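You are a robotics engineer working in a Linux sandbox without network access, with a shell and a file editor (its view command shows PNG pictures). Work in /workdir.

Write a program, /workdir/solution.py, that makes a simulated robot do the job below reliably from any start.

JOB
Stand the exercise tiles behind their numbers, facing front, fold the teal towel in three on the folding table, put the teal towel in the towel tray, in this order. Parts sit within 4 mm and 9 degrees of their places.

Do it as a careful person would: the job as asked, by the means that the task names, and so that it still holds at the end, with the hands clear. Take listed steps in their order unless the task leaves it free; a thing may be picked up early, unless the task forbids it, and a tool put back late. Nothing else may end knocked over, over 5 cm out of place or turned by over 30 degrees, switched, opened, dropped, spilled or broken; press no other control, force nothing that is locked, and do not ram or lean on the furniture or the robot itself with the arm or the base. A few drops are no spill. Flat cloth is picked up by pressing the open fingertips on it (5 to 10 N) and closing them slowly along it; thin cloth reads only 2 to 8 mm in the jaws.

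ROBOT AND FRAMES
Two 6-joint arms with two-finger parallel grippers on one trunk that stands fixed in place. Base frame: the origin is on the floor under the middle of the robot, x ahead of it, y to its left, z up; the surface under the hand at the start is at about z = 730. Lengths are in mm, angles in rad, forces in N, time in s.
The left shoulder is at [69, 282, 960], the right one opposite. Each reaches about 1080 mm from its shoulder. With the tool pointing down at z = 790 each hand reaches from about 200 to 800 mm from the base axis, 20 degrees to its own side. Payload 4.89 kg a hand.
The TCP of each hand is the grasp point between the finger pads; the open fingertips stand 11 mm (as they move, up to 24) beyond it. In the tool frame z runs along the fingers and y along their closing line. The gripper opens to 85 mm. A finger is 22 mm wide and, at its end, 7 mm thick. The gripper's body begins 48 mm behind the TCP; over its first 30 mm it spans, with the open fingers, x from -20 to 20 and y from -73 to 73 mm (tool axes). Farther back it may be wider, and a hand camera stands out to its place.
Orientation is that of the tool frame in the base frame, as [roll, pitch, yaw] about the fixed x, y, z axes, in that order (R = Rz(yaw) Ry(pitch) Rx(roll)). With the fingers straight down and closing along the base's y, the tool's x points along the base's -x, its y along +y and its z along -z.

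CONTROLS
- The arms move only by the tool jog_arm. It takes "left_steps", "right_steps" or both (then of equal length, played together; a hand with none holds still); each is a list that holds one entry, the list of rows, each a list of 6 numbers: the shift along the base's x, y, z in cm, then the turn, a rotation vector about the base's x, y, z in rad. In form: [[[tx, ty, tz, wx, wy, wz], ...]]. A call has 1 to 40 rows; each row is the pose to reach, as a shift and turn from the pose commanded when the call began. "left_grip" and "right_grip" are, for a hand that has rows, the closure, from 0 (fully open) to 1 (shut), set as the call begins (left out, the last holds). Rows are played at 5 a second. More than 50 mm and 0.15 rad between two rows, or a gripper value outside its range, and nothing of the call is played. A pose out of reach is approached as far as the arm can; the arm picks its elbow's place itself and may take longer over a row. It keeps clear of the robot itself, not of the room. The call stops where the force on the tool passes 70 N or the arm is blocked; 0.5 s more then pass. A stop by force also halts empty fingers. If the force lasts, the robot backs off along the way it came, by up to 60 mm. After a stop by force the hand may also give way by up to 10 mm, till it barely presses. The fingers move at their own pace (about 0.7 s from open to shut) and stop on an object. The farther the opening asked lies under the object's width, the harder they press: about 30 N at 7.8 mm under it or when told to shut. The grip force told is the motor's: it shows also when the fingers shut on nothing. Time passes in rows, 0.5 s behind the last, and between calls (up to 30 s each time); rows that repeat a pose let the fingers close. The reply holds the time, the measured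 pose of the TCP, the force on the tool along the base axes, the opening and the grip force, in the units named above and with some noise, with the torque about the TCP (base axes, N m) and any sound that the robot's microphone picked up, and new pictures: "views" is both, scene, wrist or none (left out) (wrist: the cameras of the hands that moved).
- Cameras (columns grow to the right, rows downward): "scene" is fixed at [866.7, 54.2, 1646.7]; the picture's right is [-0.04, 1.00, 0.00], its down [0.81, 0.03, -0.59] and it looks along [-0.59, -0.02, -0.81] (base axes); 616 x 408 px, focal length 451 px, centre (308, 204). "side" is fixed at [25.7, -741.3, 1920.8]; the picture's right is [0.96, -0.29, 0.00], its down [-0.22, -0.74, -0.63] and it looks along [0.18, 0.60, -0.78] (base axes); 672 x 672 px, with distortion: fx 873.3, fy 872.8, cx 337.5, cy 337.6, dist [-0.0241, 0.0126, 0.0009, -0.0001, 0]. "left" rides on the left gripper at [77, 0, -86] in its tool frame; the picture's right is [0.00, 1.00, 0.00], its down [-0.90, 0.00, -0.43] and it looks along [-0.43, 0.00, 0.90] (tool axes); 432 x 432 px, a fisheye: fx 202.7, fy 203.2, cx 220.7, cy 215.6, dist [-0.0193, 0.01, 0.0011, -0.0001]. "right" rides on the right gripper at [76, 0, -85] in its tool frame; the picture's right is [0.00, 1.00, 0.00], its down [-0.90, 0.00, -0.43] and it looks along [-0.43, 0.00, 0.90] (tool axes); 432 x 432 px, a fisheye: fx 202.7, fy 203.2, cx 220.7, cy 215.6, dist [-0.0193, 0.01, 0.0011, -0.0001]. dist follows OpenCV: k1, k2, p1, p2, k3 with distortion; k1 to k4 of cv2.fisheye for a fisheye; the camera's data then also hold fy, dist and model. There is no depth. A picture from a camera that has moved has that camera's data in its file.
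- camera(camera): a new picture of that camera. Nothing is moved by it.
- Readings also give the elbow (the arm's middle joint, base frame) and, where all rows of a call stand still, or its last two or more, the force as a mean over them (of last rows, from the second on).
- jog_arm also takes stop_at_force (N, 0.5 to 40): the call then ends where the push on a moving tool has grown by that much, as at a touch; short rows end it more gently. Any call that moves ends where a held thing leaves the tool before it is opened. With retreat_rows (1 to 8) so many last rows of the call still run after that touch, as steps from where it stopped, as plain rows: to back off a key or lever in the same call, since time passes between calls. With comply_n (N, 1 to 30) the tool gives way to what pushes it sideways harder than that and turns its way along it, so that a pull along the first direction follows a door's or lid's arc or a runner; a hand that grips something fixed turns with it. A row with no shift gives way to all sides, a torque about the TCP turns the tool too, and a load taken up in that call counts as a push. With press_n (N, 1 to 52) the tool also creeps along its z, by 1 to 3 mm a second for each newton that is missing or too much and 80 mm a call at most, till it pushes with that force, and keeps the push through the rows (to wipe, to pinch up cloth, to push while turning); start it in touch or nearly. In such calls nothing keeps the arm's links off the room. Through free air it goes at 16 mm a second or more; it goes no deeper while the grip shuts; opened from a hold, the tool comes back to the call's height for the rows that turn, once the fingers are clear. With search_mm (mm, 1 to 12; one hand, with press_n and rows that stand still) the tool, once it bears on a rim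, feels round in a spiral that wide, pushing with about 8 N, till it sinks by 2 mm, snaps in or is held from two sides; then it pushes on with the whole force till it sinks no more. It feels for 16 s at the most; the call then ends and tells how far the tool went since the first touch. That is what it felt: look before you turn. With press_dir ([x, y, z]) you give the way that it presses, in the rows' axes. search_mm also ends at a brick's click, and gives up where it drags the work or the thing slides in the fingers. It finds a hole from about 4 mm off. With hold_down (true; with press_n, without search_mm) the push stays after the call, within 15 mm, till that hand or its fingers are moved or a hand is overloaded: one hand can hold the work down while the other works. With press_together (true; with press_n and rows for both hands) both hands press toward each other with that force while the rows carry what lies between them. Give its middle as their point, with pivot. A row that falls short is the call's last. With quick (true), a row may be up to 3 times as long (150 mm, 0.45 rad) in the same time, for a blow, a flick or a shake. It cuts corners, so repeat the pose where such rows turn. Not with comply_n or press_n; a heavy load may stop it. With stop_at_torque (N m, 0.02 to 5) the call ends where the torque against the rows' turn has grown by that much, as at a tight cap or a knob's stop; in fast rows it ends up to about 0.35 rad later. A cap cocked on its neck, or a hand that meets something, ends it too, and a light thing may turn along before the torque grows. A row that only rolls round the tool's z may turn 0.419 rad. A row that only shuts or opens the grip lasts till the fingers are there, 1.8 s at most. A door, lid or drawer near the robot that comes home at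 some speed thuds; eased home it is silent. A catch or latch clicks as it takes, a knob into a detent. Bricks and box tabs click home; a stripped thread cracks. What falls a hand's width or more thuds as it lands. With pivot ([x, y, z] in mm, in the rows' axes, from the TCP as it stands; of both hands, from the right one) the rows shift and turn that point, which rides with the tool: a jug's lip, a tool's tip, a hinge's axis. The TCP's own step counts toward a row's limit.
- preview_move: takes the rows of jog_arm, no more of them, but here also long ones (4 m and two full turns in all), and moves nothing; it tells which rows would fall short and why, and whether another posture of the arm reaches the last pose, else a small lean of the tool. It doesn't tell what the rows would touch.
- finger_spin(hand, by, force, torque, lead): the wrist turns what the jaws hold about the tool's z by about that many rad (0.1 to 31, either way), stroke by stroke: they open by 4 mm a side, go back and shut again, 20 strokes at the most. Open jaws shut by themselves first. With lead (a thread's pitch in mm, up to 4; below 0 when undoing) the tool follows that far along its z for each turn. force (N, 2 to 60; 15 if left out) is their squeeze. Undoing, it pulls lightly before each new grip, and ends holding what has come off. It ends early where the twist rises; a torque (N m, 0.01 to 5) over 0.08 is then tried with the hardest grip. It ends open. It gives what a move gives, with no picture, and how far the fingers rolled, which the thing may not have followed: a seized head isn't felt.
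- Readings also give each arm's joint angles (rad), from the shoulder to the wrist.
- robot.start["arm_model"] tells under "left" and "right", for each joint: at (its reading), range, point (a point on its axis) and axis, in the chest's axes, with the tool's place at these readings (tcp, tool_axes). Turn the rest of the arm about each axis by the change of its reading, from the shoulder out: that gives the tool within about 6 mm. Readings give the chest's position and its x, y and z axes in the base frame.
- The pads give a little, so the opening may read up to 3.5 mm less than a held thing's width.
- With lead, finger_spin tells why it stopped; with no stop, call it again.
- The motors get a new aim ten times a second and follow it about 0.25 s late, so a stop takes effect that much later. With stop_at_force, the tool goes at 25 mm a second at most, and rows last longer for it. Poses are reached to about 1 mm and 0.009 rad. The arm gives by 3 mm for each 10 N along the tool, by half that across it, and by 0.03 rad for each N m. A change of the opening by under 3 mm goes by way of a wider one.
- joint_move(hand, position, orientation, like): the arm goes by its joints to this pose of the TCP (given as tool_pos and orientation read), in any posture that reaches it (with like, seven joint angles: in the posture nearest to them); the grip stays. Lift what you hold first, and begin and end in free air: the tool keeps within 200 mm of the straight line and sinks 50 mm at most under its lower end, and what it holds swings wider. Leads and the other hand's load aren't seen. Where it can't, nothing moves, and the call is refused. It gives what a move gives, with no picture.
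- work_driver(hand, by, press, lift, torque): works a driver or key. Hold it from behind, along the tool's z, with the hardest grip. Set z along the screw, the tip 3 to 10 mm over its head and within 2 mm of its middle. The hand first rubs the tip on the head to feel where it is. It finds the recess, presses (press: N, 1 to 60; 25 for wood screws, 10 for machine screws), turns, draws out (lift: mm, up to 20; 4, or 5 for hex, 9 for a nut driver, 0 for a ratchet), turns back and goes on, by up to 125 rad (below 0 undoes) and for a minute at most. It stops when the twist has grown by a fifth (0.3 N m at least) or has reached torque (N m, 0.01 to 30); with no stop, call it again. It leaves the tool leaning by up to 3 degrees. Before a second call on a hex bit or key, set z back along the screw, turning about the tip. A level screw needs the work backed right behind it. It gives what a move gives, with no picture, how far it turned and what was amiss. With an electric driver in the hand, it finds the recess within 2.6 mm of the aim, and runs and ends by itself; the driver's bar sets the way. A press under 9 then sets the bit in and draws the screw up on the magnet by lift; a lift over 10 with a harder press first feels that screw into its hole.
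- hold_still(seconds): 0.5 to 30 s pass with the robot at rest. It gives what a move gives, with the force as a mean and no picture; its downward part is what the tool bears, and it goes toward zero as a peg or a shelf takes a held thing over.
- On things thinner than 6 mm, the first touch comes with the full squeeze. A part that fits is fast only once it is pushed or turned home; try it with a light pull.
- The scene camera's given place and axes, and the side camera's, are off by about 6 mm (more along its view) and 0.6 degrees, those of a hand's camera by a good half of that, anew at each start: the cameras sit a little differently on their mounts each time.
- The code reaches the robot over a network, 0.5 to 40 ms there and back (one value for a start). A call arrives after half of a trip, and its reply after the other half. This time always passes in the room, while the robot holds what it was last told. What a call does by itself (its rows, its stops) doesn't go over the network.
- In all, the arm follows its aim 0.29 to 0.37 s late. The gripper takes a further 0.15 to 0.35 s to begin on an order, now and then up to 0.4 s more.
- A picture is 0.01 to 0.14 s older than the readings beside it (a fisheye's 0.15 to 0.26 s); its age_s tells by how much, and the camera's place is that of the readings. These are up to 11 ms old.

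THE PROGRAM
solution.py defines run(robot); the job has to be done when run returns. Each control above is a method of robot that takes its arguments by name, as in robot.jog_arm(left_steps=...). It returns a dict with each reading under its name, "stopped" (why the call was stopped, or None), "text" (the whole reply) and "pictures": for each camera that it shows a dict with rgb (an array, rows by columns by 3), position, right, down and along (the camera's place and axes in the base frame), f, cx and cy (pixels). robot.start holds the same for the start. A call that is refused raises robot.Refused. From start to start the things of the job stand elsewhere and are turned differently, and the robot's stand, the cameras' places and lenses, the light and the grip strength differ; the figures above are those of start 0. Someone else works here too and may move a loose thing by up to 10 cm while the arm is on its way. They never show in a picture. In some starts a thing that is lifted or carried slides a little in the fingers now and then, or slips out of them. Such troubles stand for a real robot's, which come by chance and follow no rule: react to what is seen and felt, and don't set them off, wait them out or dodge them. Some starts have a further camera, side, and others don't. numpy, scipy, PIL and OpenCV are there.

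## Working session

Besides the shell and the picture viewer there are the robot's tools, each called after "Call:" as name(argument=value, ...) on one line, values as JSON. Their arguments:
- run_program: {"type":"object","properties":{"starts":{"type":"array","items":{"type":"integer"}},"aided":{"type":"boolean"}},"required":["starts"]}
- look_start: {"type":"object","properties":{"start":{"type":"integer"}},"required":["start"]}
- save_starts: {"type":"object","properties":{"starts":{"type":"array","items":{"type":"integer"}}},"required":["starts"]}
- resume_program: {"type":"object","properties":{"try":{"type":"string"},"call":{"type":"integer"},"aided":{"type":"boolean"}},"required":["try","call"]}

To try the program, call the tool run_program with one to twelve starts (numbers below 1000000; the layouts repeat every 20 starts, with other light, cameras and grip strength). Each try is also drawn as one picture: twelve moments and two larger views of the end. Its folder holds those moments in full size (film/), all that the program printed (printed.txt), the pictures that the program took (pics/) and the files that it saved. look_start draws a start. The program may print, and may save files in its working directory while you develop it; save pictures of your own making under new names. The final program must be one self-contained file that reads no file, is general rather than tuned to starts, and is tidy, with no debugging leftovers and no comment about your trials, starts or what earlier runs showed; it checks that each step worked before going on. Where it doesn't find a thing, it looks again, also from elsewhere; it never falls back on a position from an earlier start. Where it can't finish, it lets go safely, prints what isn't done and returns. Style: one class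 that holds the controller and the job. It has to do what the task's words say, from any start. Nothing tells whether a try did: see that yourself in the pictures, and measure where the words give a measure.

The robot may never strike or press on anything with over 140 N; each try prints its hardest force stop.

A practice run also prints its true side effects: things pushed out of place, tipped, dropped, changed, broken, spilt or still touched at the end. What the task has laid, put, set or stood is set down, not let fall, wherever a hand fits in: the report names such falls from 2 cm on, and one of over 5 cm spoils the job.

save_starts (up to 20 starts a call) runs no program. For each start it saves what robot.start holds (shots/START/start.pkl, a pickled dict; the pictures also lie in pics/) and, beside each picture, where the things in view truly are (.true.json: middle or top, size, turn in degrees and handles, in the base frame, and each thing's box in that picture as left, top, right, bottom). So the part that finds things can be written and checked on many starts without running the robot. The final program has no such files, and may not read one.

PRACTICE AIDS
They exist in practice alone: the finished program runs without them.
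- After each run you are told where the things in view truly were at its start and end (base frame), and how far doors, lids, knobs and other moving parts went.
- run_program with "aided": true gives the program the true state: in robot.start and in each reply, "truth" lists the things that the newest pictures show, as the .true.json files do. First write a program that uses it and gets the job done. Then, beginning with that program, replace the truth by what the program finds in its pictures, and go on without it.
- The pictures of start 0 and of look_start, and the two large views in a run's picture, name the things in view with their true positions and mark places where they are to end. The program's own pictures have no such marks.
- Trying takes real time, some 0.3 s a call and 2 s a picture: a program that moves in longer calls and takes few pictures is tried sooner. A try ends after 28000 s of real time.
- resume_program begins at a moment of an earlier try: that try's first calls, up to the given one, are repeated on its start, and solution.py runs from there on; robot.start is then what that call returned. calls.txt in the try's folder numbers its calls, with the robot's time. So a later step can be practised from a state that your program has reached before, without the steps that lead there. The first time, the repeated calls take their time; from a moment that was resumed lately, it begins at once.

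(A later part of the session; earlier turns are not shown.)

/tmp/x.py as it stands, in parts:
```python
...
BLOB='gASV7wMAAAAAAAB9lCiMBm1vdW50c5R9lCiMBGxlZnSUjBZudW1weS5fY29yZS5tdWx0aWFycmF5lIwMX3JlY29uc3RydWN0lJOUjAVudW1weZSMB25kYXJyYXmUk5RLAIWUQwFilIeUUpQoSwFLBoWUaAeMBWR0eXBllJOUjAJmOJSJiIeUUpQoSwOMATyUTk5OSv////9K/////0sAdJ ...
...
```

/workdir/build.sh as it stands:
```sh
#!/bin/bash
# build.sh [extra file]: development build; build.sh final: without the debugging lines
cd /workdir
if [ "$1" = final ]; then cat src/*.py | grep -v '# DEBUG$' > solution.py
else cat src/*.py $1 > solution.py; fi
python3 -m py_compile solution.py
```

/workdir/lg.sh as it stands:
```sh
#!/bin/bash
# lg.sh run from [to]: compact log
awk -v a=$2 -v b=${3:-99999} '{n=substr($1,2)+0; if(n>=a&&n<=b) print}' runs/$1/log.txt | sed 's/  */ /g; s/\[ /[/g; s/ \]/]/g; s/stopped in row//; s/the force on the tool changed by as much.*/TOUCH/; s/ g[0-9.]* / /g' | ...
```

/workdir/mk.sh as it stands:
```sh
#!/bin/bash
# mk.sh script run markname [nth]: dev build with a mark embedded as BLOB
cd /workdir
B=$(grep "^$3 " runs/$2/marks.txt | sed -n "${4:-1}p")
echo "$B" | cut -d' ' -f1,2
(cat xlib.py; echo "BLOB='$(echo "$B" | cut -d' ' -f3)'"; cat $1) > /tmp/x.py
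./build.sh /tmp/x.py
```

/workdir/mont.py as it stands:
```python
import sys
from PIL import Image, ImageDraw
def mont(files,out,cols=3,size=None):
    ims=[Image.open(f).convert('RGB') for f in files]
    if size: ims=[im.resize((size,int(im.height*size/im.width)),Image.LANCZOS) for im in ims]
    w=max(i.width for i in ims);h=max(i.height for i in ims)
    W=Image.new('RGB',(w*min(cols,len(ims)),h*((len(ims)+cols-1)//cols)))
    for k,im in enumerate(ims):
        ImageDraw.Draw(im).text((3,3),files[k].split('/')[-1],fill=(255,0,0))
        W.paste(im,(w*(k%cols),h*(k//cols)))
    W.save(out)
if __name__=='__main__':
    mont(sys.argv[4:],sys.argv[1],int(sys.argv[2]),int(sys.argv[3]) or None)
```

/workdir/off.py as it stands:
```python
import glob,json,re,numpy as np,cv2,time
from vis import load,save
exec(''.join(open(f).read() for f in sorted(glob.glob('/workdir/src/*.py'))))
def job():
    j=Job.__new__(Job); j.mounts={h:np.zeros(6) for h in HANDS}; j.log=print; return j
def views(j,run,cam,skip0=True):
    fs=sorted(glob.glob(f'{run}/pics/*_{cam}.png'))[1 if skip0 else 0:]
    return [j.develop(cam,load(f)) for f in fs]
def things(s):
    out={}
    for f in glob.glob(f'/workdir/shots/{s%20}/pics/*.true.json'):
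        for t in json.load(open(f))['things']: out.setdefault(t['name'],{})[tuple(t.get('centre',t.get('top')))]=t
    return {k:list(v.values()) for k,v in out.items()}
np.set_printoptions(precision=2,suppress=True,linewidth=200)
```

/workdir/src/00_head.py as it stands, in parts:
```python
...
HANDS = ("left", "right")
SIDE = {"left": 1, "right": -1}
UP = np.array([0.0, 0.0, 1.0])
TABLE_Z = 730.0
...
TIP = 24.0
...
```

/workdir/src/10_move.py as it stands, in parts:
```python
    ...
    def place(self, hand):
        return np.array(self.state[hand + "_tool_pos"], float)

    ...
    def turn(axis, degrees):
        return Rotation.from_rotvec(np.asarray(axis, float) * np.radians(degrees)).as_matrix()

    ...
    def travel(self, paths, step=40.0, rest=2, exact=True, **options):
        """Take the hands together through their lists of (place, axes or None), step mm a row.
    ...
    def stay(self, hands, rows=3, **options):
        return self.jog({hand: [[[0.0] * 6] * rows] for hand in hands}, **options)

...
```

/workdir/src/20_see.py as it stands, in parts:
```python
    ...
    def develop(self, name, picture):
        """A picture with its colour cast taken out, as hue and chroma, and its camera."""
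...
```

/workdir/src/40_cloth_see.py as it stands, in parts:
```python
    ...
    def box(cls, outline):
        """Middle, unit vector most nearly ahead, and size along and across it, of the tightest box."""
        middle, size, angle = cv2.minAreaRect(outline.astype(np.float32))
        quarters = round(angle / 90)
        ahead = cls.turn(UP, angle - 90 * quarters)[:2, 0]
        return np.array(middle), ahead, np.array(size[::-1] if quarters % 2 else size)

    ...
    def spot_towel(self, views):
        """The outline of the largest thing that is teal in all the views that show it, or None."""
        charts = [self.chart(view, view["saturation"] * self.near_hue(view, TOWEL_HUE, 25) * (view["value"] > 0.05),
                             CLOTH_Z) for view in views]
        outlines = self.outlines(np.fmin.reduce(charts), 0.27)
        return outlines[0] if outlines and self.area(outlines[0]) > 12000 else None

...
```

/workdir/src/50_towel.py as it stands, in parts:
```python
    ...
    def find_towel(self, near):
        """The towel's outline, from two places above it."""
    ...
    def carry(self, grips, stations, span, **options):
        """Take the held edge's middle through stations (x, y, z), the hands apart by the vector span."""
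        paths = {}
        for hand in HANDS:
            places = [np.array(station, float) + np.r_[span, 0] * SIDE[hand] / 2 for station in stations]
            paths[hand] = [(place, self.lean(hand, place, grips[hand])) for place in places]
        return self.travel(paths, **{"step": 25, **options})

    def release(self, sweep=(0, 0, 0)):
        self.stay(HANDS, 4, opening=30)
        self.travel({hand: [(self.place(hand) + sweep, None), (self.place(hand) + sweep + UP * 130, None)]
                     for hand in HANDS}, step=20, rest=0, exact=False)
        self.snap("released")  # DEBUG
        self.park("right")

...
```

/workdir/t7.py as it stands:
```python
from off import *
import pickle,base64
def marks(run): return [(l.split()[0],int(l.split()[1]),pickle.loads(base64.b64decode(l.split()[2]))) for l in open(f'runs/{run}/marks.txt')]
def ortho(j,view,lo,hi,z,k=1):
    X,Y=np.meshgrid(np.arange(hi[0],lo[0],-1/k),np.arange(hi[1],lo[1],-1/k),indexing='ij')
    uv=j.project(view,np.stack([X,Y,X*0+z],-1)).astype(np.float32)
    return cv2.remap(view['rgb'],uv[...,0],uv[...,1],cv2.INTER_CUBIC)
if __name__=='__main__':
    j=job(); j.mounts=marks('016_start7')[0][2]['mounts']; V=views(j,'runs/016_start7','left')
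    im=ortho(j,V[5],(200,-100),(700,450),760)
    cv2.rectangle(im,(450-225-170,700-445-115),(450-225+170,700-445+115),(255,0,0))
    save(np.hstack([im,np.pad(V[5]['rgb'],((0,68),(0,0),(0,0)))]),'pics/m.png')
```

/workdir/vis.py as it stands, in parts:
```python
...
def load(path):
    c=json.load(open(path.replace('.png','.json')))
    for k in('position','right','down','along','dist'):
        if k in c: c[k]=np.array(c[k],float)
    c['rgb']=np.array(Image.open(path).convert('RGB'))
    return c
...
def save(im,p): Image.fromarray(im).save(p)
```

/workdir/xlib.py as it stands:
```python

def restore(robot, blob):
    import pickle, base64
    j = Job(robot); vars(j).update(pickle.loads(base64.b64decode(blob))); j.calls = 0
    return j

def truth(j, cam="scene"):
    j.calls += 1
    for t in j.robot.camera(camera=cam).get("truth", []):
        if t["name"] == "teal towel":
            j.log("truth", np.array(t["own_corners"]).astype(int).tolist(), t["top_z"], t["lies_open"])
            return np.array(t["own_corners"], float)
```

Call:
run_program(starts=[10,14,16], aided=true)

```text
start 10: the program ran to its end; ended at 177 s after 77 calls; force stops 0; side effects: none; picture: runs/021_start10/film.png
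truly, at the start (base frame, mm): exercise stand middle [528.0, -19.0, 743.0], turned -87.0 degrees; exercise tile middle [644.0, 59.0, 777.0], turned -93.0 degrees; exercise tile middle [639.0, -47.0, 777.0], turned -93.0 degrees; exercise tile middle [654.0, 271.0, 777.0], turned -93.0 degrees; exercise tile middle [641.0, 6.0, 777.0], turned -93.0 degrees; exercise tile middle [651.0, 218.0, 777.0], turned -93.0 degrees; exercise tile middle [646.0, 112.0, 777.0], turned -93.0 degrees; exercise tile middle [649.0, 165.0, 777.0], turned -93.0 degrees; teal towel middle [351.0, -251.0, 750.0], its own corners [[349.0, -277.0, 733.0], [418.0, -352.0, 737.0], [436.0, -131.0, 743.0], [172.0, -191.0, 733.0]], 33% lying open; folding table top [585.0, -395.0, 730.0], turned -90.0 degrees; towel tray top [345.0, 125.0, 735.0], turned -90.0 degrees; tile holder middle [642.0, 112.0, 743.0], turned -93.0 degrees; towel tray middle [345.0, 125.0, 745.0], turned -90.0 degrees; thumb nut middle [529.0, 405.0, 737.0], turned -90.0 degrees; thumb nut middle [583.0, 405.0, 737.0], turned -90.0 degrees; thumb nut middle [475.0, 405.0, 737.0], turned -90.0 degrees
truly, at the end (base frame, mm): exercise stand middle [528.0, -19.0, 743.0], turned -87.0 degrees; exercise tile middle [644.0, 59.0, 777.0], turned -93.0 degrees; exercise tile middle [639.0, -47.0, 777.0], turned -93.0 degrees; exercise tile middle [654.0, 271.0, 777.0], turned -93.0 degrees; exercise tile middle [641.0, 6.0, 777.0], turned -93.0 degrees; exercise tile middle [651.0, 218.0, 777.0], turned -93.0 degrees; exercise tile middle [646.0, 112.0, 777.0], turned -93.0 degrees; exercise tile middle [649.0, 165.0, 777.0], turned -93.0 degrees; teal towel middle [570.0, -396.0, 739.0], its own corners [[507.0,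 -548.0, 743.0], [516.0, -262.0, 754.0], [667.0, -259.0, 733.0], [654.0, -550.0, 735.0]], 38% lying open; folding table top [585.0, -395.0, 730.0], turned -90.0 degrees; towel tray top [345.0, 125.0, 735.0], turned -90.0 degrees; purple shorts middle [819.0, -402.0, 768.0], its own corners (two of the hem, then the upper outer ends) [[774.0, -391.0, 736.0], [784.0, -521.0, 736.0], [888.0, -519.0, 741.0], [913.0, -371.0, 737.0]], the middle of its top edge [840.0, -477.0, 736.0], 18% lying open; wash basket middle [825.0, -272.0, 772.0], turned -90.0 degrees; stopwatch middle [601.0, -780.0, 739.0], turned -82.0 degrees

start 14: the program ran to its end; ended at 168 s after 79 calls; force stops 0; side effects: none; picture: runs/021_start14/film.png
truly, at the start (base frame, mm): exercise stand middle [517.0, 223.0, 743.0], turned -92.0 degrees; exercise tile middle [619.0, 195.0, 777.0], turned -87.0 degrees; exercise tile middle [624.0, 89.0, 777.0], turned -87.0 degrees; exercise tile middle [608.0, 406.0, 777.0], turned -87.0 degrees; exercise tile middle [621.0, 142.0, 777.0], turned -87.0 degrees; exercise tile middle [611.0, 353.0, 777.0], turned -87.0 degrees; exercise tile middle [616.0, 248.0, 777.0], turned -87.0 degrees; exercise tile middle [613.0, 300.0, 777.0], turned -87.0 degrees; teal towel middle [351.0, -101.0, 750.0], its own corners [[349.0, -127.0, 733.0], [418.0, -203.0, 737.0], [436.0, 19.0, 743.0], [172.0, -41.0, 733.0]], 33% lying open; folding table top [585.0, -245.0, 730.0], turned -90.0 degrees; towel tray top [345.0, 275.0, 735.0], turned -90.0 degrees; wash basket middle [799.0, -117.0, 772.0], turned -88.0 degrees; tile holder middle [612.0, 247.0, 743.0], turned -87.0 degrees; purple shorts middle [797.0, -247.0, 768.0], its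 own corners (two of the hem, then the upper outer ends) [[752.0, -238.0, 736.0], [765.0, -368.0, 736.0], [869.0, -363.0, 741.0], [890.0, -214.0, 737.0]], the middle of its top edge [820.0, -322.0, 736.0], 18% lying open; towel tray middle [345.0, 275.0, 745.0], turned -90.0 degrees; thumb nut middle [529.0, 555.0, 737.0], turned -90.0 degrees
truly, at the end (base frame, mm): exercise stand middle [517.0, 223.0, 743.0], turned -92.0 degrees; exercise tile middle [619.0, 195.0, 777.0], turned -87.0 degrees; exercise tile middle [624.0, 89.0, 777.0], turned -87.0 degrees; exercise tile middle [608.0, 406.0, 777.0], turned -87.0 degrees; exercise tile middle [621.0, 142.0, 777.0], turned -87.0 degrees; exercise tile middle [611.0, 353.0, 777.0], turned -87.0 degrees; exercise tile middle [616.0, 248.0, 777.0], turned -87.0 degrees; exercise tile middle [613.0, 300.0, 777.0], turned -87.0 degrees; teal towel middle [566.0, -161.0, 740.0], its own corners [[512.0, -303.0, 752.0], [510.0, -19.0, 742.0], [654.0, -12.0, 733.0], [655.0, -307.0, 736.0]], 36% lying open; folding table top [585.0, -245.0, 730.0], turned -90.0 degrees; towel tray top [345.0, 275.0, 735.0], turned -90.0 degrees; purple shorts middle [797.0, -247.0, 768.0], its own corners (two of the hem, then the upper outer ends) [[752.0, -238.0, 736.0], [765.0, -368.0, 736.0], [869.0, -363.0, 741.0], [890.0, -214.0, 737.0]], the middle of its top edge [820.0, -322.0, 736.0], 18% lying open; wash basket middle [799.0, -117.0, 772.0], turned -88.0 degrees; stopwatch middle [601.0, -630.0, 739.0], turned -82.0 degrees; folded grey shorts middle [371.0, -760.0, 754.0], turned -89.0 degrees; folded grey shorts middle [363.0, -763.0, 738.0], turned -91.0 degrees

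start 16: the program ran to its end; ended at 170 s after 77 calls; force stops 0; side effects: none; picture: runs/021_start16/film.png
truly, at the start (base frame, mm): exercise stand middle [628.0, 86.0, 743.0], turned -85.0 degrees; exercise tile middle [723.0, 84.0, 777.0], turned -91.0 degrees; exercise tile middle [721.0, -22.0, 777.0], turned -91.0 degrees; exercise tile middle [727.0, 296.0, 777.0], turned -91.0 degrees; exercise tile middle [722.0, 31.0, 777.0], turned -91.0 degrees; exercise tile middle [726.0, 243.0, 777.0], turned -91.0 degrees; exercise tile middle [724.0, 137.0, 777.0], turned -91.0 degrees; exercise tile middle [725.0, 190.0, 777.0], turned -91.0 degrees; teal towel middle [451.0, -201.0, 750.0], its own corners [[449.0, -227.0, 733.0], [518.0, -303.0, 737.0], [536.0, -81.0, 743.0], [272.0, -141.0, 733.0]], 33% lying open; folding table top [685.0, -345.0, 730.0], turned -90.0 degrees; towel tray top [445.0, 175.0, 735.0], turned -90.0 degrees; thumb nut middle [629.0, 455.0, 737.0], turned -90.0 degrees; thumb nut middle [575.0, 455.0, 737.0], turned -90.0 degrees; thumb nut middle [683.0, 455.0, 737.0], turned -90.0 degrees; tile holder middle [720.0, 138.0, 743.0], turned -91.0 degrees; thumb nut middle [737.0, 455.0, 737.0], turned -90.0 degrees
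truly, at the end (base frame, mm): exercise stand middle [628.0, 86.0, 743.0], turned -85.0 degrees; exercise tile middle [723.0, 84.0, 777.0], turned -91.0 degrees; exercise tile middle [721.0, -22.0, 777.0], turned -91.0 degrees; exercise tile middle [727.0, 296.0, 777.0], turned -91.0 degrees; exercise tile middle [722.0, 31.0, 777.0], turned -91.0 degrees; exercise tile middle [726.0, 243.0, 777.0], turned -91.0 degrees; exercise tile middle [724.0, 137.0, 777.0], turned -91.0 degrees; exercise tile middle [725.0, 190.0, 777.0], turned -91.0 degrees; teal towel middle [589.0, -298.0, 740.0], its own corners [[531.0, -444.0, 752.0], [529.0, -153.0, 746.0], [677.0, -152.0, 739.0], [674.0, -448.0, 735.0]], 35% lying open; folding table top [685.0, -345.0, 730.0], turned -90.0 degrees; towel tray top [445.0, 175.0, 735.0], turned -90.0 degrees; wash basket middle [919.0, -307.0, 772.0], turned -89.0 degrees; purple shorts middle [916.0, -437.0, 768.0], its own corners (two of the hem, then the upper outer ends) [[870.0, -427.0, 736.0], [881.0, -557.0, 736.0], [986.0, -554.0, 741.0], [1009.0, -405.0, 737.0]], the middle of its top edge [937.0, -512.0, 736.0], 18% lying open; folded grey shorts middle [471.0, -860.0, 754.0], turned -89.0 degrees; folded grey shorts middle [463.0, -863.0, 738.0], turned -91.0 degrees; stopwatch middle [701.0, -730.0, 739.0], turned -82.0 degrees
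```

```bash
cd /workdir; for s in 10 14 16; do ./lg.sh 021_start$s 14 200 200 | grep  "snap\|span\|towel \[[0-9]\|reach"; done
```

```text
[17 28.1] towel [314.47 -241.4] [1. 0.04] [272.93 232.13] 43028 0.679
[24 50.5] snap pinched ([[349, -277, 733], [418, -352, 737], [440, -131, 733], [170, -175, 728]], 804.0, 0.34)
[27 60.5] span 224.39999999999998
[28 60.5] snap hanging ([[271, -514, 773], [312, -239, 789], [278, -264, 1174], [251, -532, 1194]], 1215.0, 0.06)
[30 67.4] snap dragged ([[361, -521, 735], [396, -227, 737], [624, -265, 949], [591, -527, 969]], 990.0, 0.57)
[34 76.3] snap released ([[366, -522, 735], [397, -227, 737], [531, -263, 739], [485, -546, 737]], 760.0, 0.62)
[39 86.2] towel [515.9 -392.53] [1. -0.05] [284.52 313.89] 81068 0.908
[46 102.4] snap pinched ([[380, -514, 747], [408, -231, 733], [514, -257, 739], [468, -545, 738]], 765.0, 0.58)
[49 111.1] span 273.1
[50 111.1] snap hanging ([[269, -552, 1190], [269, -256, 1177], [276, -239, 755], [258, -532, 734]], 1191.0, 0.06)
[52 117.8] snap dragged ([[611, -547, 989], [613, -256, 975], [338, -233, 733], [321, -527, 734]], 992.0, 0.65)
[56 126.8] snap released ([[525, -548, 745], [508, -259, 740], [343, -231, 733], [322, -525, 734]], 748.0, 0.71)
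[61 136.7] towel [489.46 -392.24] [1. -0.04] [325.72 311.96] 94566 0.931
[69 162.8] snap folded ([[507, -548, 743], [516, -262, 754], [633, -255, 760], [620, -548, 764]], 779.0, 0.32)
[72 167.1] snap released ([[507, -548, 743], [516, -262, 754], [667, -259, 733], [654, -550, 735]], 763.0, 0.38)
[77 177.4] towel [577.83 -398.27] [1. -0.06] [170.93 313.25] 50086 0.935
[19 30.8] towel [313.31 -92.71] [1. 0.07] [271.8 234.41] 43088 0.676
[26 48.1] snap pinched ([[349, -127, 733], [418, -203, 737], [435, 7, 734], [168, -29, 729]], 804.0, 0.34)
[29 58.0] span 227.59999999999997
[30 58.0] snap hanging ([[279, -252, 772], [267, 24, 816], [285, -20, 1200], [264, -308, 1196]], 1216.0, 0.08)
[32 64.9] snap dragged ([[371, -258, 734], [403, 34, 737], [625, -16, 974], [605, -302, 971]], 990.0, 0.55)
[36 73.8] snap released ([[375, -261, 734], [404, 35, 737], [490, -14, 738], [491, -306, 733]], 763.0, 0.62)
[41 83.5] towel [527.12 -142.58] [1. -0.08] [281.65 330.82] 81522 0.875
[48 98.4] snap pinched ([[389, -261, 735], [415, 34, 733], [476, -12, 738], [474, -305, 733]], 763.0, 0.58)
[51 106.6] span 269.0
[52 106.6] snap hanging ([[269, -315, 1178], [270, -11, 1175], [277, -18, 750], [283, -312, 751]], 1191.0, 0.05)
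[54 113.3] snap dragged ([[610, -309, 979], [608, -9, 976], [336, -12, 733], [335, -309, 733]], 991.0, 0.63)
[58 122.9] snap released ([[498, -304, 739], [507, -14, 739], [336, -12, 733], [335, -309, 733]], 754.0, 0.7)
[63 132.6] towel [491. -162.] [1. 0.] [310. 300.] 90992 0.978
[71 154.3] snap folded ([[512, -303, 752], [511, -18, 742], [620, -13, 762], [618, -307, 763]], 777.0, 0.31)
[74 158.6] snap released ([[512, -303, 752], [510, -19, 742], [654, -12, 733], [655, -307, 736]], 762.0, 0.36)
[79 168.1] towel [571.55 -163.55] [1. 0.01] [163.04 308.14] 47612 0.948
[17 28.1] towel [415.26 -193.33] [1. 0.07] [271.36 235.92] 43250 0.676
[24 45.3] snap pinched ([[449, -227, 733], [518, -303, 737], [535, -95, 733], [270, -128, 731]], 804.0, 0.34)
[27 55.6] span 229.59999999999997
[28 55.6] snap hanging ([[291, -378, 777], [290, -104, 818], [298, -156, 1200], [270, -438, 1199]], 1217.0, 0.08)
[30 62.5] snap dragged ([[388, -394, 734], [425, -100, 737], [640, -154, 973], [608, -431, 976]], 991.0, 0.54)
[34 71.6] snap released ([[390, -396, 734], [425, -100, 737], [508, -155, 738], [509, -448, 733]], 765.0, 0.61)
[39 81.4] towel [546.1 -281.96] [1. -0.09] [283.48 336.67] 81708 0.856
[46 100.7] snap pinched ([[406, -396, 733], [437, -103, 734], [492, -154, 738], [492, -445, 733]], 764.0, 0.58)
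[49 108.9] span 271.1
[50 108.9] snap hanging ([[284, -452, 1177], [286, -150, 1173], [288, -160, 747], [298, -455, 752]], 1192.0, 0.04)
[52 115.5] snap dragged ([[625, -448, 977], [624, -147, 978], [356, -147, 733], [354, -444, 733]], 991.0, 0.61)
[56 124.1] snap released ([[523, -444, 739], [530, -151, 740], [369, -144, 733], [359, -442, 733]], 754.0, 0.68)
[61 133.8] towel [513.86 -297.11] [1. -0.01] [308.6 301.21] 89310 0.961
[69 156.0] snap folded ([[532, -445, 751], [532, -153, 748], [644, -154, 761], [640, -448, 762]], 777.0, 0.31)
[72 160.5] snap released ([[531, -444, 752], [529, -153, 746], [677, -152, 739], [674, -448, 735]], 759.0, 0.35)
[77 170.5] towel [595.87 -303.86] [1. -0.02] [160.91 310.29] 47648 0.954
```

```bash
cd /workdir; cat > tl.py <<'EOF'
"""tl.py out run:k ... : rectified view of the k-th last left picture pairs of runs"""
from t7 import *
import sys
ims=[]
for a in sys.argv[2:]:
    run,ks=a.split(':'); j=job(); j.mounts=marks(run)[0][2]['mounts']
    fs=sorted(glob.glob(f'runs/{run}/pics/*_left.png'))
    for k in ks.split(','):
        k=int(k); V=[j.develop('left',load(f)) for f in fs[len(fs)-2*k-2:len(fs)-2*k]]
        o=j.spot_towel(V); c=(o.min(0)+o.max(0))/2; lo,hi=c-190,c+190
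        im=ortho(j,V[1],lo,hi,738); im=np.clip(im*1.3,0,255).astype(np.uint8)
        cv2.putText(im,f'{run}:{k}',(3,12),0,.45,(255,0,0)); ims.append(im[:380,:380])
n=int(sys.argv[1]); ims+=[ims[0]*0]*(-len(ims)%n)
save(np.vstack([np.hstack(ims[i:i+n]) for i in range(0,len(ims),n)]),'pics/m.png')
EOF
python3 tl.py 3 021_start10:2,1,0 021_start14:2,1,0 021_start16:2,1,0
```

```text
(no output)
```

View /workdir/pics/m.png

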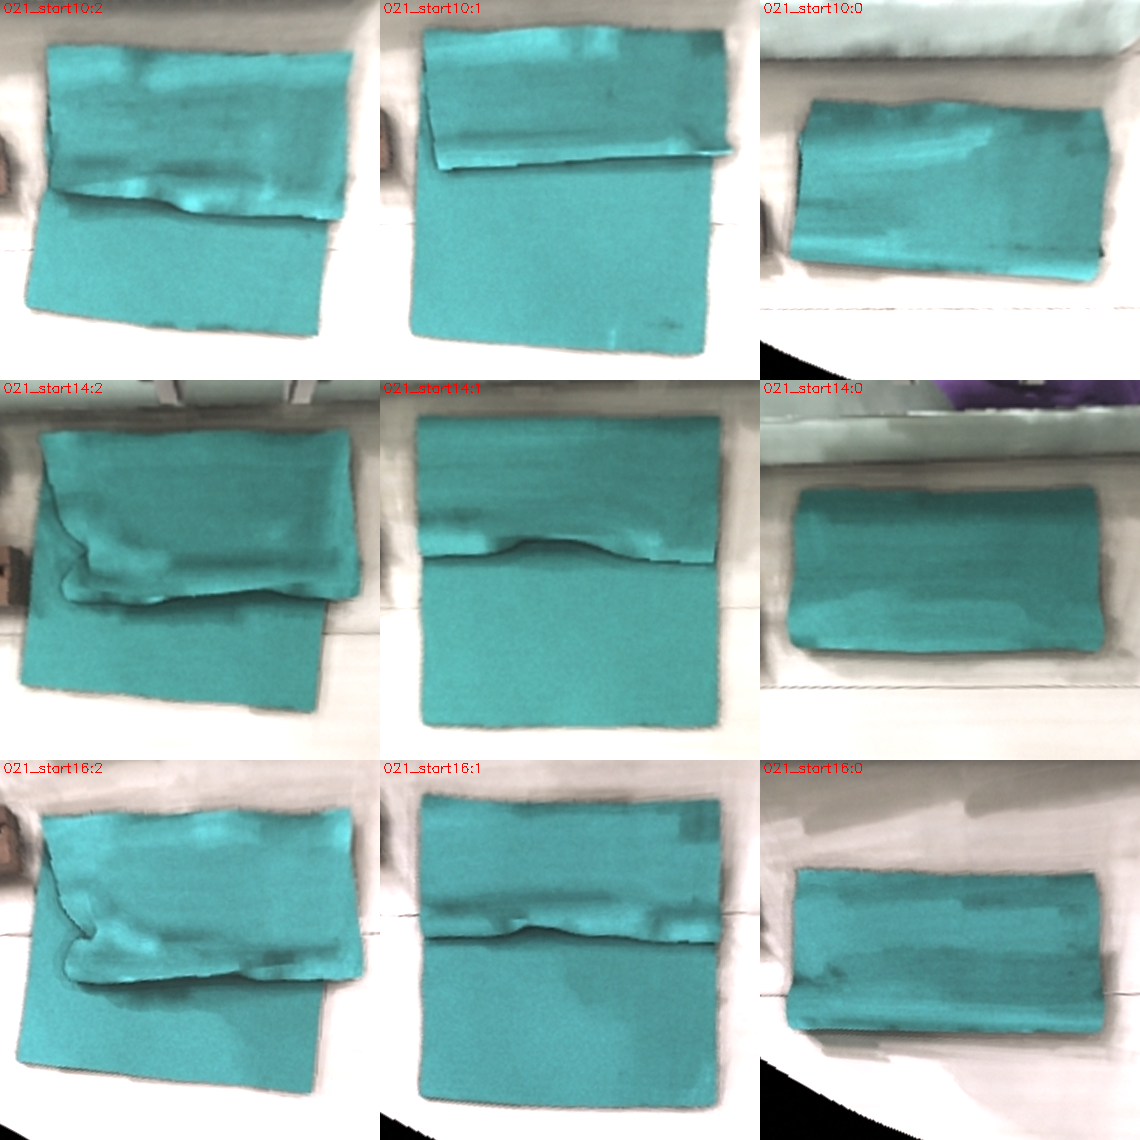

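```bash
cd /workdir && ./lg.sh 021_start10 40 49 170 | grep "jog\|hang"; cat > x5.py <<'EOF'
def run(robot):
    j = restore(robot, BLOB)
    middle, ahead, size = j.box(j.o); across=np.array([-ahead[1],ahead[0]])
    jaws=56; bite=42
    bites={h:(middle+across*SIDE[h]*(size[1]/2-3-bite+jaws/2),-across*SIDE[h]) for h in HANDS}
    tray,ta=j.tray
    grips=j.grips(bites,{h:((*(tray+across*SIDE[h]*120),760),0) for h in HANDS})
    paths={}
    for h,(p,inw) in bites.items():
        m=np.array([*p,TABLE_Z+TIP]); axes=j.turn(np.cross(UP,[*inw,0]),-8)@grips[h]
        paths[h]=[(m+UP*k,axes) for k in (190,70,20)]
    j.travel(paths,opening=jaws,step=30)
    press=dict(press_n=7,press_dir=[0,0,-1])
    j.stay(HANDS,8,views="wrist",**press)
    for o in (jaws/2,0):
        j.travel({h:[(j.place(h)+np.r_[bites[h][1],0]*jaws/4*0.8,None)] for h in HANDS},step=6,rest=2,opening=o,exact=False,views="wrist",**press)
    truth(j)
    span=np.linalg.norm(j.place("left")-j.place("right"))
    j.carry(grips,[(*middle,790)],across*span,step=8,views="both")
    j.carry(grips,[(*middle,930)],across*span,step=15,views="both"); truth(j)
    goal=tray+ta*10; acr=np.array([-ta[1],ta[0]])
    j.carry(grips,[(goal[0],middle[1],930),(*goal,930),(*goal,850)],acr*span,views="both"); truth(j)
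    j.carry(grips,[(*goal,775)],acr*span,step=8,views="both"); truth(j)
    j.release()
    j.o=j.find_towel(tray)
EOF
./mk.sh x5.py 021_start14 folded
```

```text
[40 90.2] jog l [407.1 -244. 943.5] F[-0.3 0.1 -0.1] w43.4 r [379.8 -506.8 944.5] F[-0.3 0.2 0.1] w43.3 
[41 92.0] jog l [406. -245.8 823.3] F[0.36 -0.14 -0.35] w43.4 r [380.8 -509.1 823.] F[0.44 -0.24 -0.28] w43.3 
[42 95.5] jog l [406.1 -243.4 764.1] F[0.06 -0.15 0.01] w43.4 r [379.1 -507.3 765.2] F[-0.1 -0.31 0.03] w43.3 
[43 97.8] jog l [406.8 -244.1 754.6] F[0.16 0.65 4.23] w44.1 r [379.4 -507.2 754.8] F[-0.06 0.29 2.57] w44.0 
[44 99.7] jog l [407.4 -244.2 756.7] F[2.7 0.21 8.27] w22.9 r [380.3 -508.6 756.6] F[2.62 -0.37 8.72] w22.8 
[45 102.4] jog l [406.9 -244.2 757.1] F[1.93 -0.13 7.33] w4.2 r [379.8 -508.2 757.] F[1.85 0. 6.7] w4.1 
[47 104.2] jog l [407.3 -242.1 842.7] F[-0.2 0.3 0.1] w4.2 r [380. -507.1 844.2] F[-0.2 0.6 -0.4] w4.1 
[48 108.8] jog l [269.2 -267.8 1201.] F[-0.36 0.31 -0.03] w3.8 r [268.2 -529.8 1200.6] F[-0.38 0.51 0.26] w4.1 
[49 111.1] jog r [268.6 -546.2 1200.2] F[0. 2.2 -0.3] w4.1  9 (right hand): TOUCH
folded 79
```

Call:
resume_program(try="021_start14", call=79, aided=true)

```text
start 14: the program ran to its end; ended at 209 s after 20 calls; force stops 0; side effects: none; picture: runs/022_start14/film.png
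truly, at the start (base frame, mm): exercise stand middle [517.0, 223.0, 743.0], turned -92.0 degrees; exercise tile middle [619.0, 195.0, 777.0], turned -87.0 degrees; exercise tile middle [624.0, 89.0, 777.0], turned -87.0 degrees; exercise tile middle [608.0, 406.0, 777.0], turned -87.0 degrees; exercise tile middle [621.0, 142.0, 777.0], turned -87.0 degrees; exercise tile middle [611.0, 353.0, 777.0], turned -87.0 degrees; exercise tile middle [616.0, 248.0, 777.0], turned -87.0 degrees; exercise tile middle [613.0, 300.0, 777.0], turned -87.0 degrees; teal towel middle [351.0, -101.0, 750.0], its own corners [[349.0, -127.0, 733.0], [418.0, -203.0, 737.0], [436.0, 19.0, 743.0], [172.0, -41.0, 733.0]], 33% lying open; folding table top [585.0, -245.0, 730.0], turned -90.0 degrees; towel tray top [345.0, 275.0, 735.0], turned -90.0 degrees; wash basket middle [799.0, -117.0, 772.0], turned -88.0 degrees; tile holder middle [612.0, 247.0, 743.0], turned -87.0 degrees; purple shorts middle [797.0, -247.0, 768.0], its own corners (two of the hem, then the upper outer ends) [[752.0, -238.0, 736.0], [765.0, -368.0, 736.0], [869.0, -363.0, 741.0], [890.0, -214.0, 737.0]], the middle of its top edge [820.0, -322.0, 736.0], 18% lying open; towel tray middle [345.0, 275.0, 745.0], turned -90.0 degrees; thumb nut middle [529.0, 555.0, 737.0], turned -90.0 degrees
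truly, at the end (base frame, mm): exercise stand middle [517.0, 223.0, 743.0], turned -92.0 degrees; exercise tile middle [619.0, 195.0, 777.0], turned -87.0 degrees; exercise tile middle [624.0, 89.0, 777.0], turned -87.0 degrees; exercise tile middle [608.0, 406.0, 777.0], turned -87.0 degrees; exercise tile middle [621.0, 142.0, 777.0], turned -87.0 degrees; exercise tile middle [611.0, 353.0, 777.0], turned -87.0 degrees; exercise tile middle [616.0, 248.0, 777.0], turned -87.0 degrees; exercise tile middle [613.0, 300.0, 777.0], turned -87.0 degrees; teal towel middle [351.0, 279.0, 745.0], its own corners [[293.0, 141.0, 760.0], [298.0, 428.0, 749.0], [436.0, 423.0, 738.0], [433.0, 129.0, 740.0]], 35% lying open; folding table top [585.0, -245.0, 730.0], turned -90.0 degrees; towel tray top [345.0, 275.0, 735.0], turned -90.0 degrees; towel tray middle [345.0, 275.0, 745.0], turned -90.0 degrees; tile holder middle [612.0, 247.0, 743.0], turned -87.0 degrees; stopwatch middle [601.0, -630.0, 739.0], turned -82.0 degrees; folded grey shorts middle [371.0, -760.0, 754.0], turned -89.0 degrees; folded grey shorts middle [363.0, -763.0, 738.0], turned -91.0 degrees
```

```bash
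cd /workdir; ./lg.sh 022_start14 0 200 200; ls runs/022_start14/pics | grep png | tail -32 | tr '\n' ' '
```

```text
[1 172.6] jog l [569.6 -25.9 772.9] F[0.02 -0.37 -0.58] w56.4 r [572.4 -299.5 774.6] F[0.13 0.2 -0.1] w56.1 
[2 174.8] jog l [569.4 -26. 754.2] F[-0.14 0.01 1.48] w56.4 r [572.2 -299.4 756.2] F[-0.06 0.06 0.28] w56.5 
[3 176.3] jog l [570.6 -37.7 758.5] F[-0.83 -0.85 11.28] w28.3 r [572.5 -287.3 758.6] F[-0.51 3.77 6.98] w28.8 
[4 178.8] jog l [570.8 -48.7 762.] F[-0.04 0.8 10.22] w12.0 r [572.9 -277.5 760.8] F[-0.49 -0.69 10.21] w12.1 
[5 178.8] truth [[523, -297, 751], [524, -31, 763], [647, -19, 759], [645, -296, 769]] 777.0 0.32
[6 180.7] jog l [570.1 -50.1 785.3] F[-0.16 -4.78 -0.52] w11.4 r [570.7 -276.3 785.6] F[-0.09 4.83 -0.51] w11.4 
[7 183.7] jog l [569.5 -50.2 930.9] F[-0.11 -6.29 -0.32] w11.6 r [572. -277.7 931.] F[-0.4 6.21 -0.22] w11.4 
[8 183.7] truth [[518, -293, 916], [519, -34, 927], [650, -29, 921], [649, -288, 937]] 943.0 0.29
[9 191.0] jog l [354.2 388.6 846.8] F[0.69 -6.48 -0.45] w11.6 r [355.3 160.5 849.4] F[0.36 6.88 -0.67] w11.4 
[10 191.0] truth [[302, 146, 834], [304, 404, 842], [434, 410, 835], [432, 151, 856]] 860.0 0.29
[11 194.1] jog l [355.1 388.5 776.8] F[0.15 -7.44 -0.01] w11.6 r [354.6 159.9 775.3] F[0.05 7.56 -0.15] w11.4 
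[12 194.1] truth [[302, 143, 763], [306, 406, 775], [431, 416, 762], [428, 140, 778]] 791.0 0.31
[13 197.3] jog l [354.5 386.6 776.4] F[-0.06 -0.43 0.09] w30.4 r [355. 162.2 775.7] F[-0.03 0.41 0.08] w29.9 
[14 199.6] jog l [353.6 389.6 906.8] F[0.6 -0.2 1.2] w30.4 r [353.2 156.7 904.1] F[-0.1 0.2 0.] w29.9 
[15 199.6] snap released ([[293, 141, 760], [298, 428, 749], [436, 423, 738], [433, 129, 740]], 767.0, 0.35)
[16 204.6] jog r [451. -559.6 1060.7] F[0.8 -0.2 -1.1] w29.9 
[17 206.9] jog l [451.2 363.9 1013.8] F[0.57 -0.09 0.58] w29.7 
[18 206.9] look left teal towel [[293.0, 141.0, 760.0], [298.0, 428.0, 749.0], [436.0, 423.0, 738.0], [433.0, 129.0, 740.0]] ;
[19 208.9] jog l [391.8 254.6 1013.] F[0.01 -0.48 -0.07] w29.7 
[20 208.9] look left teal towel [[293.0, 141.0, 760.0], [298.0, 428.0, 749.0], [436.0, 423.0, 738.0], [433.0, 129.0, 740.0]] ;
[20 208.9] towel [357.35 276.98] [1. -0.01] [160.48 309.5] 47464 0.956
103_left.png 105_left.png 105_right.png 107_left.png 107_right.png 108_left.png 108_right.png 109_scene.png 110_left.png 110_right.png 110_scene.png 111_left.png 111_right.png 111_scene.png 112_scene.png 113_left.png 113_right.png 113_scene.png 114_scene.png 115_left.png 115_right.png 115_scene.png 116_scene.png 119_scene.png 122_left.png 124_left.png 
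```

```bash
cd /workdir && P=runs/022_start14/pics; python3 mont.py pics/m.png 4 400 $P/105_left.png $P/108_left.png $P/111_left.png $P/115_left.png $P/111_scene.png $P/113_scene.png $P/119_scene.png $P/124_left.png
```

```text
(no output)
```

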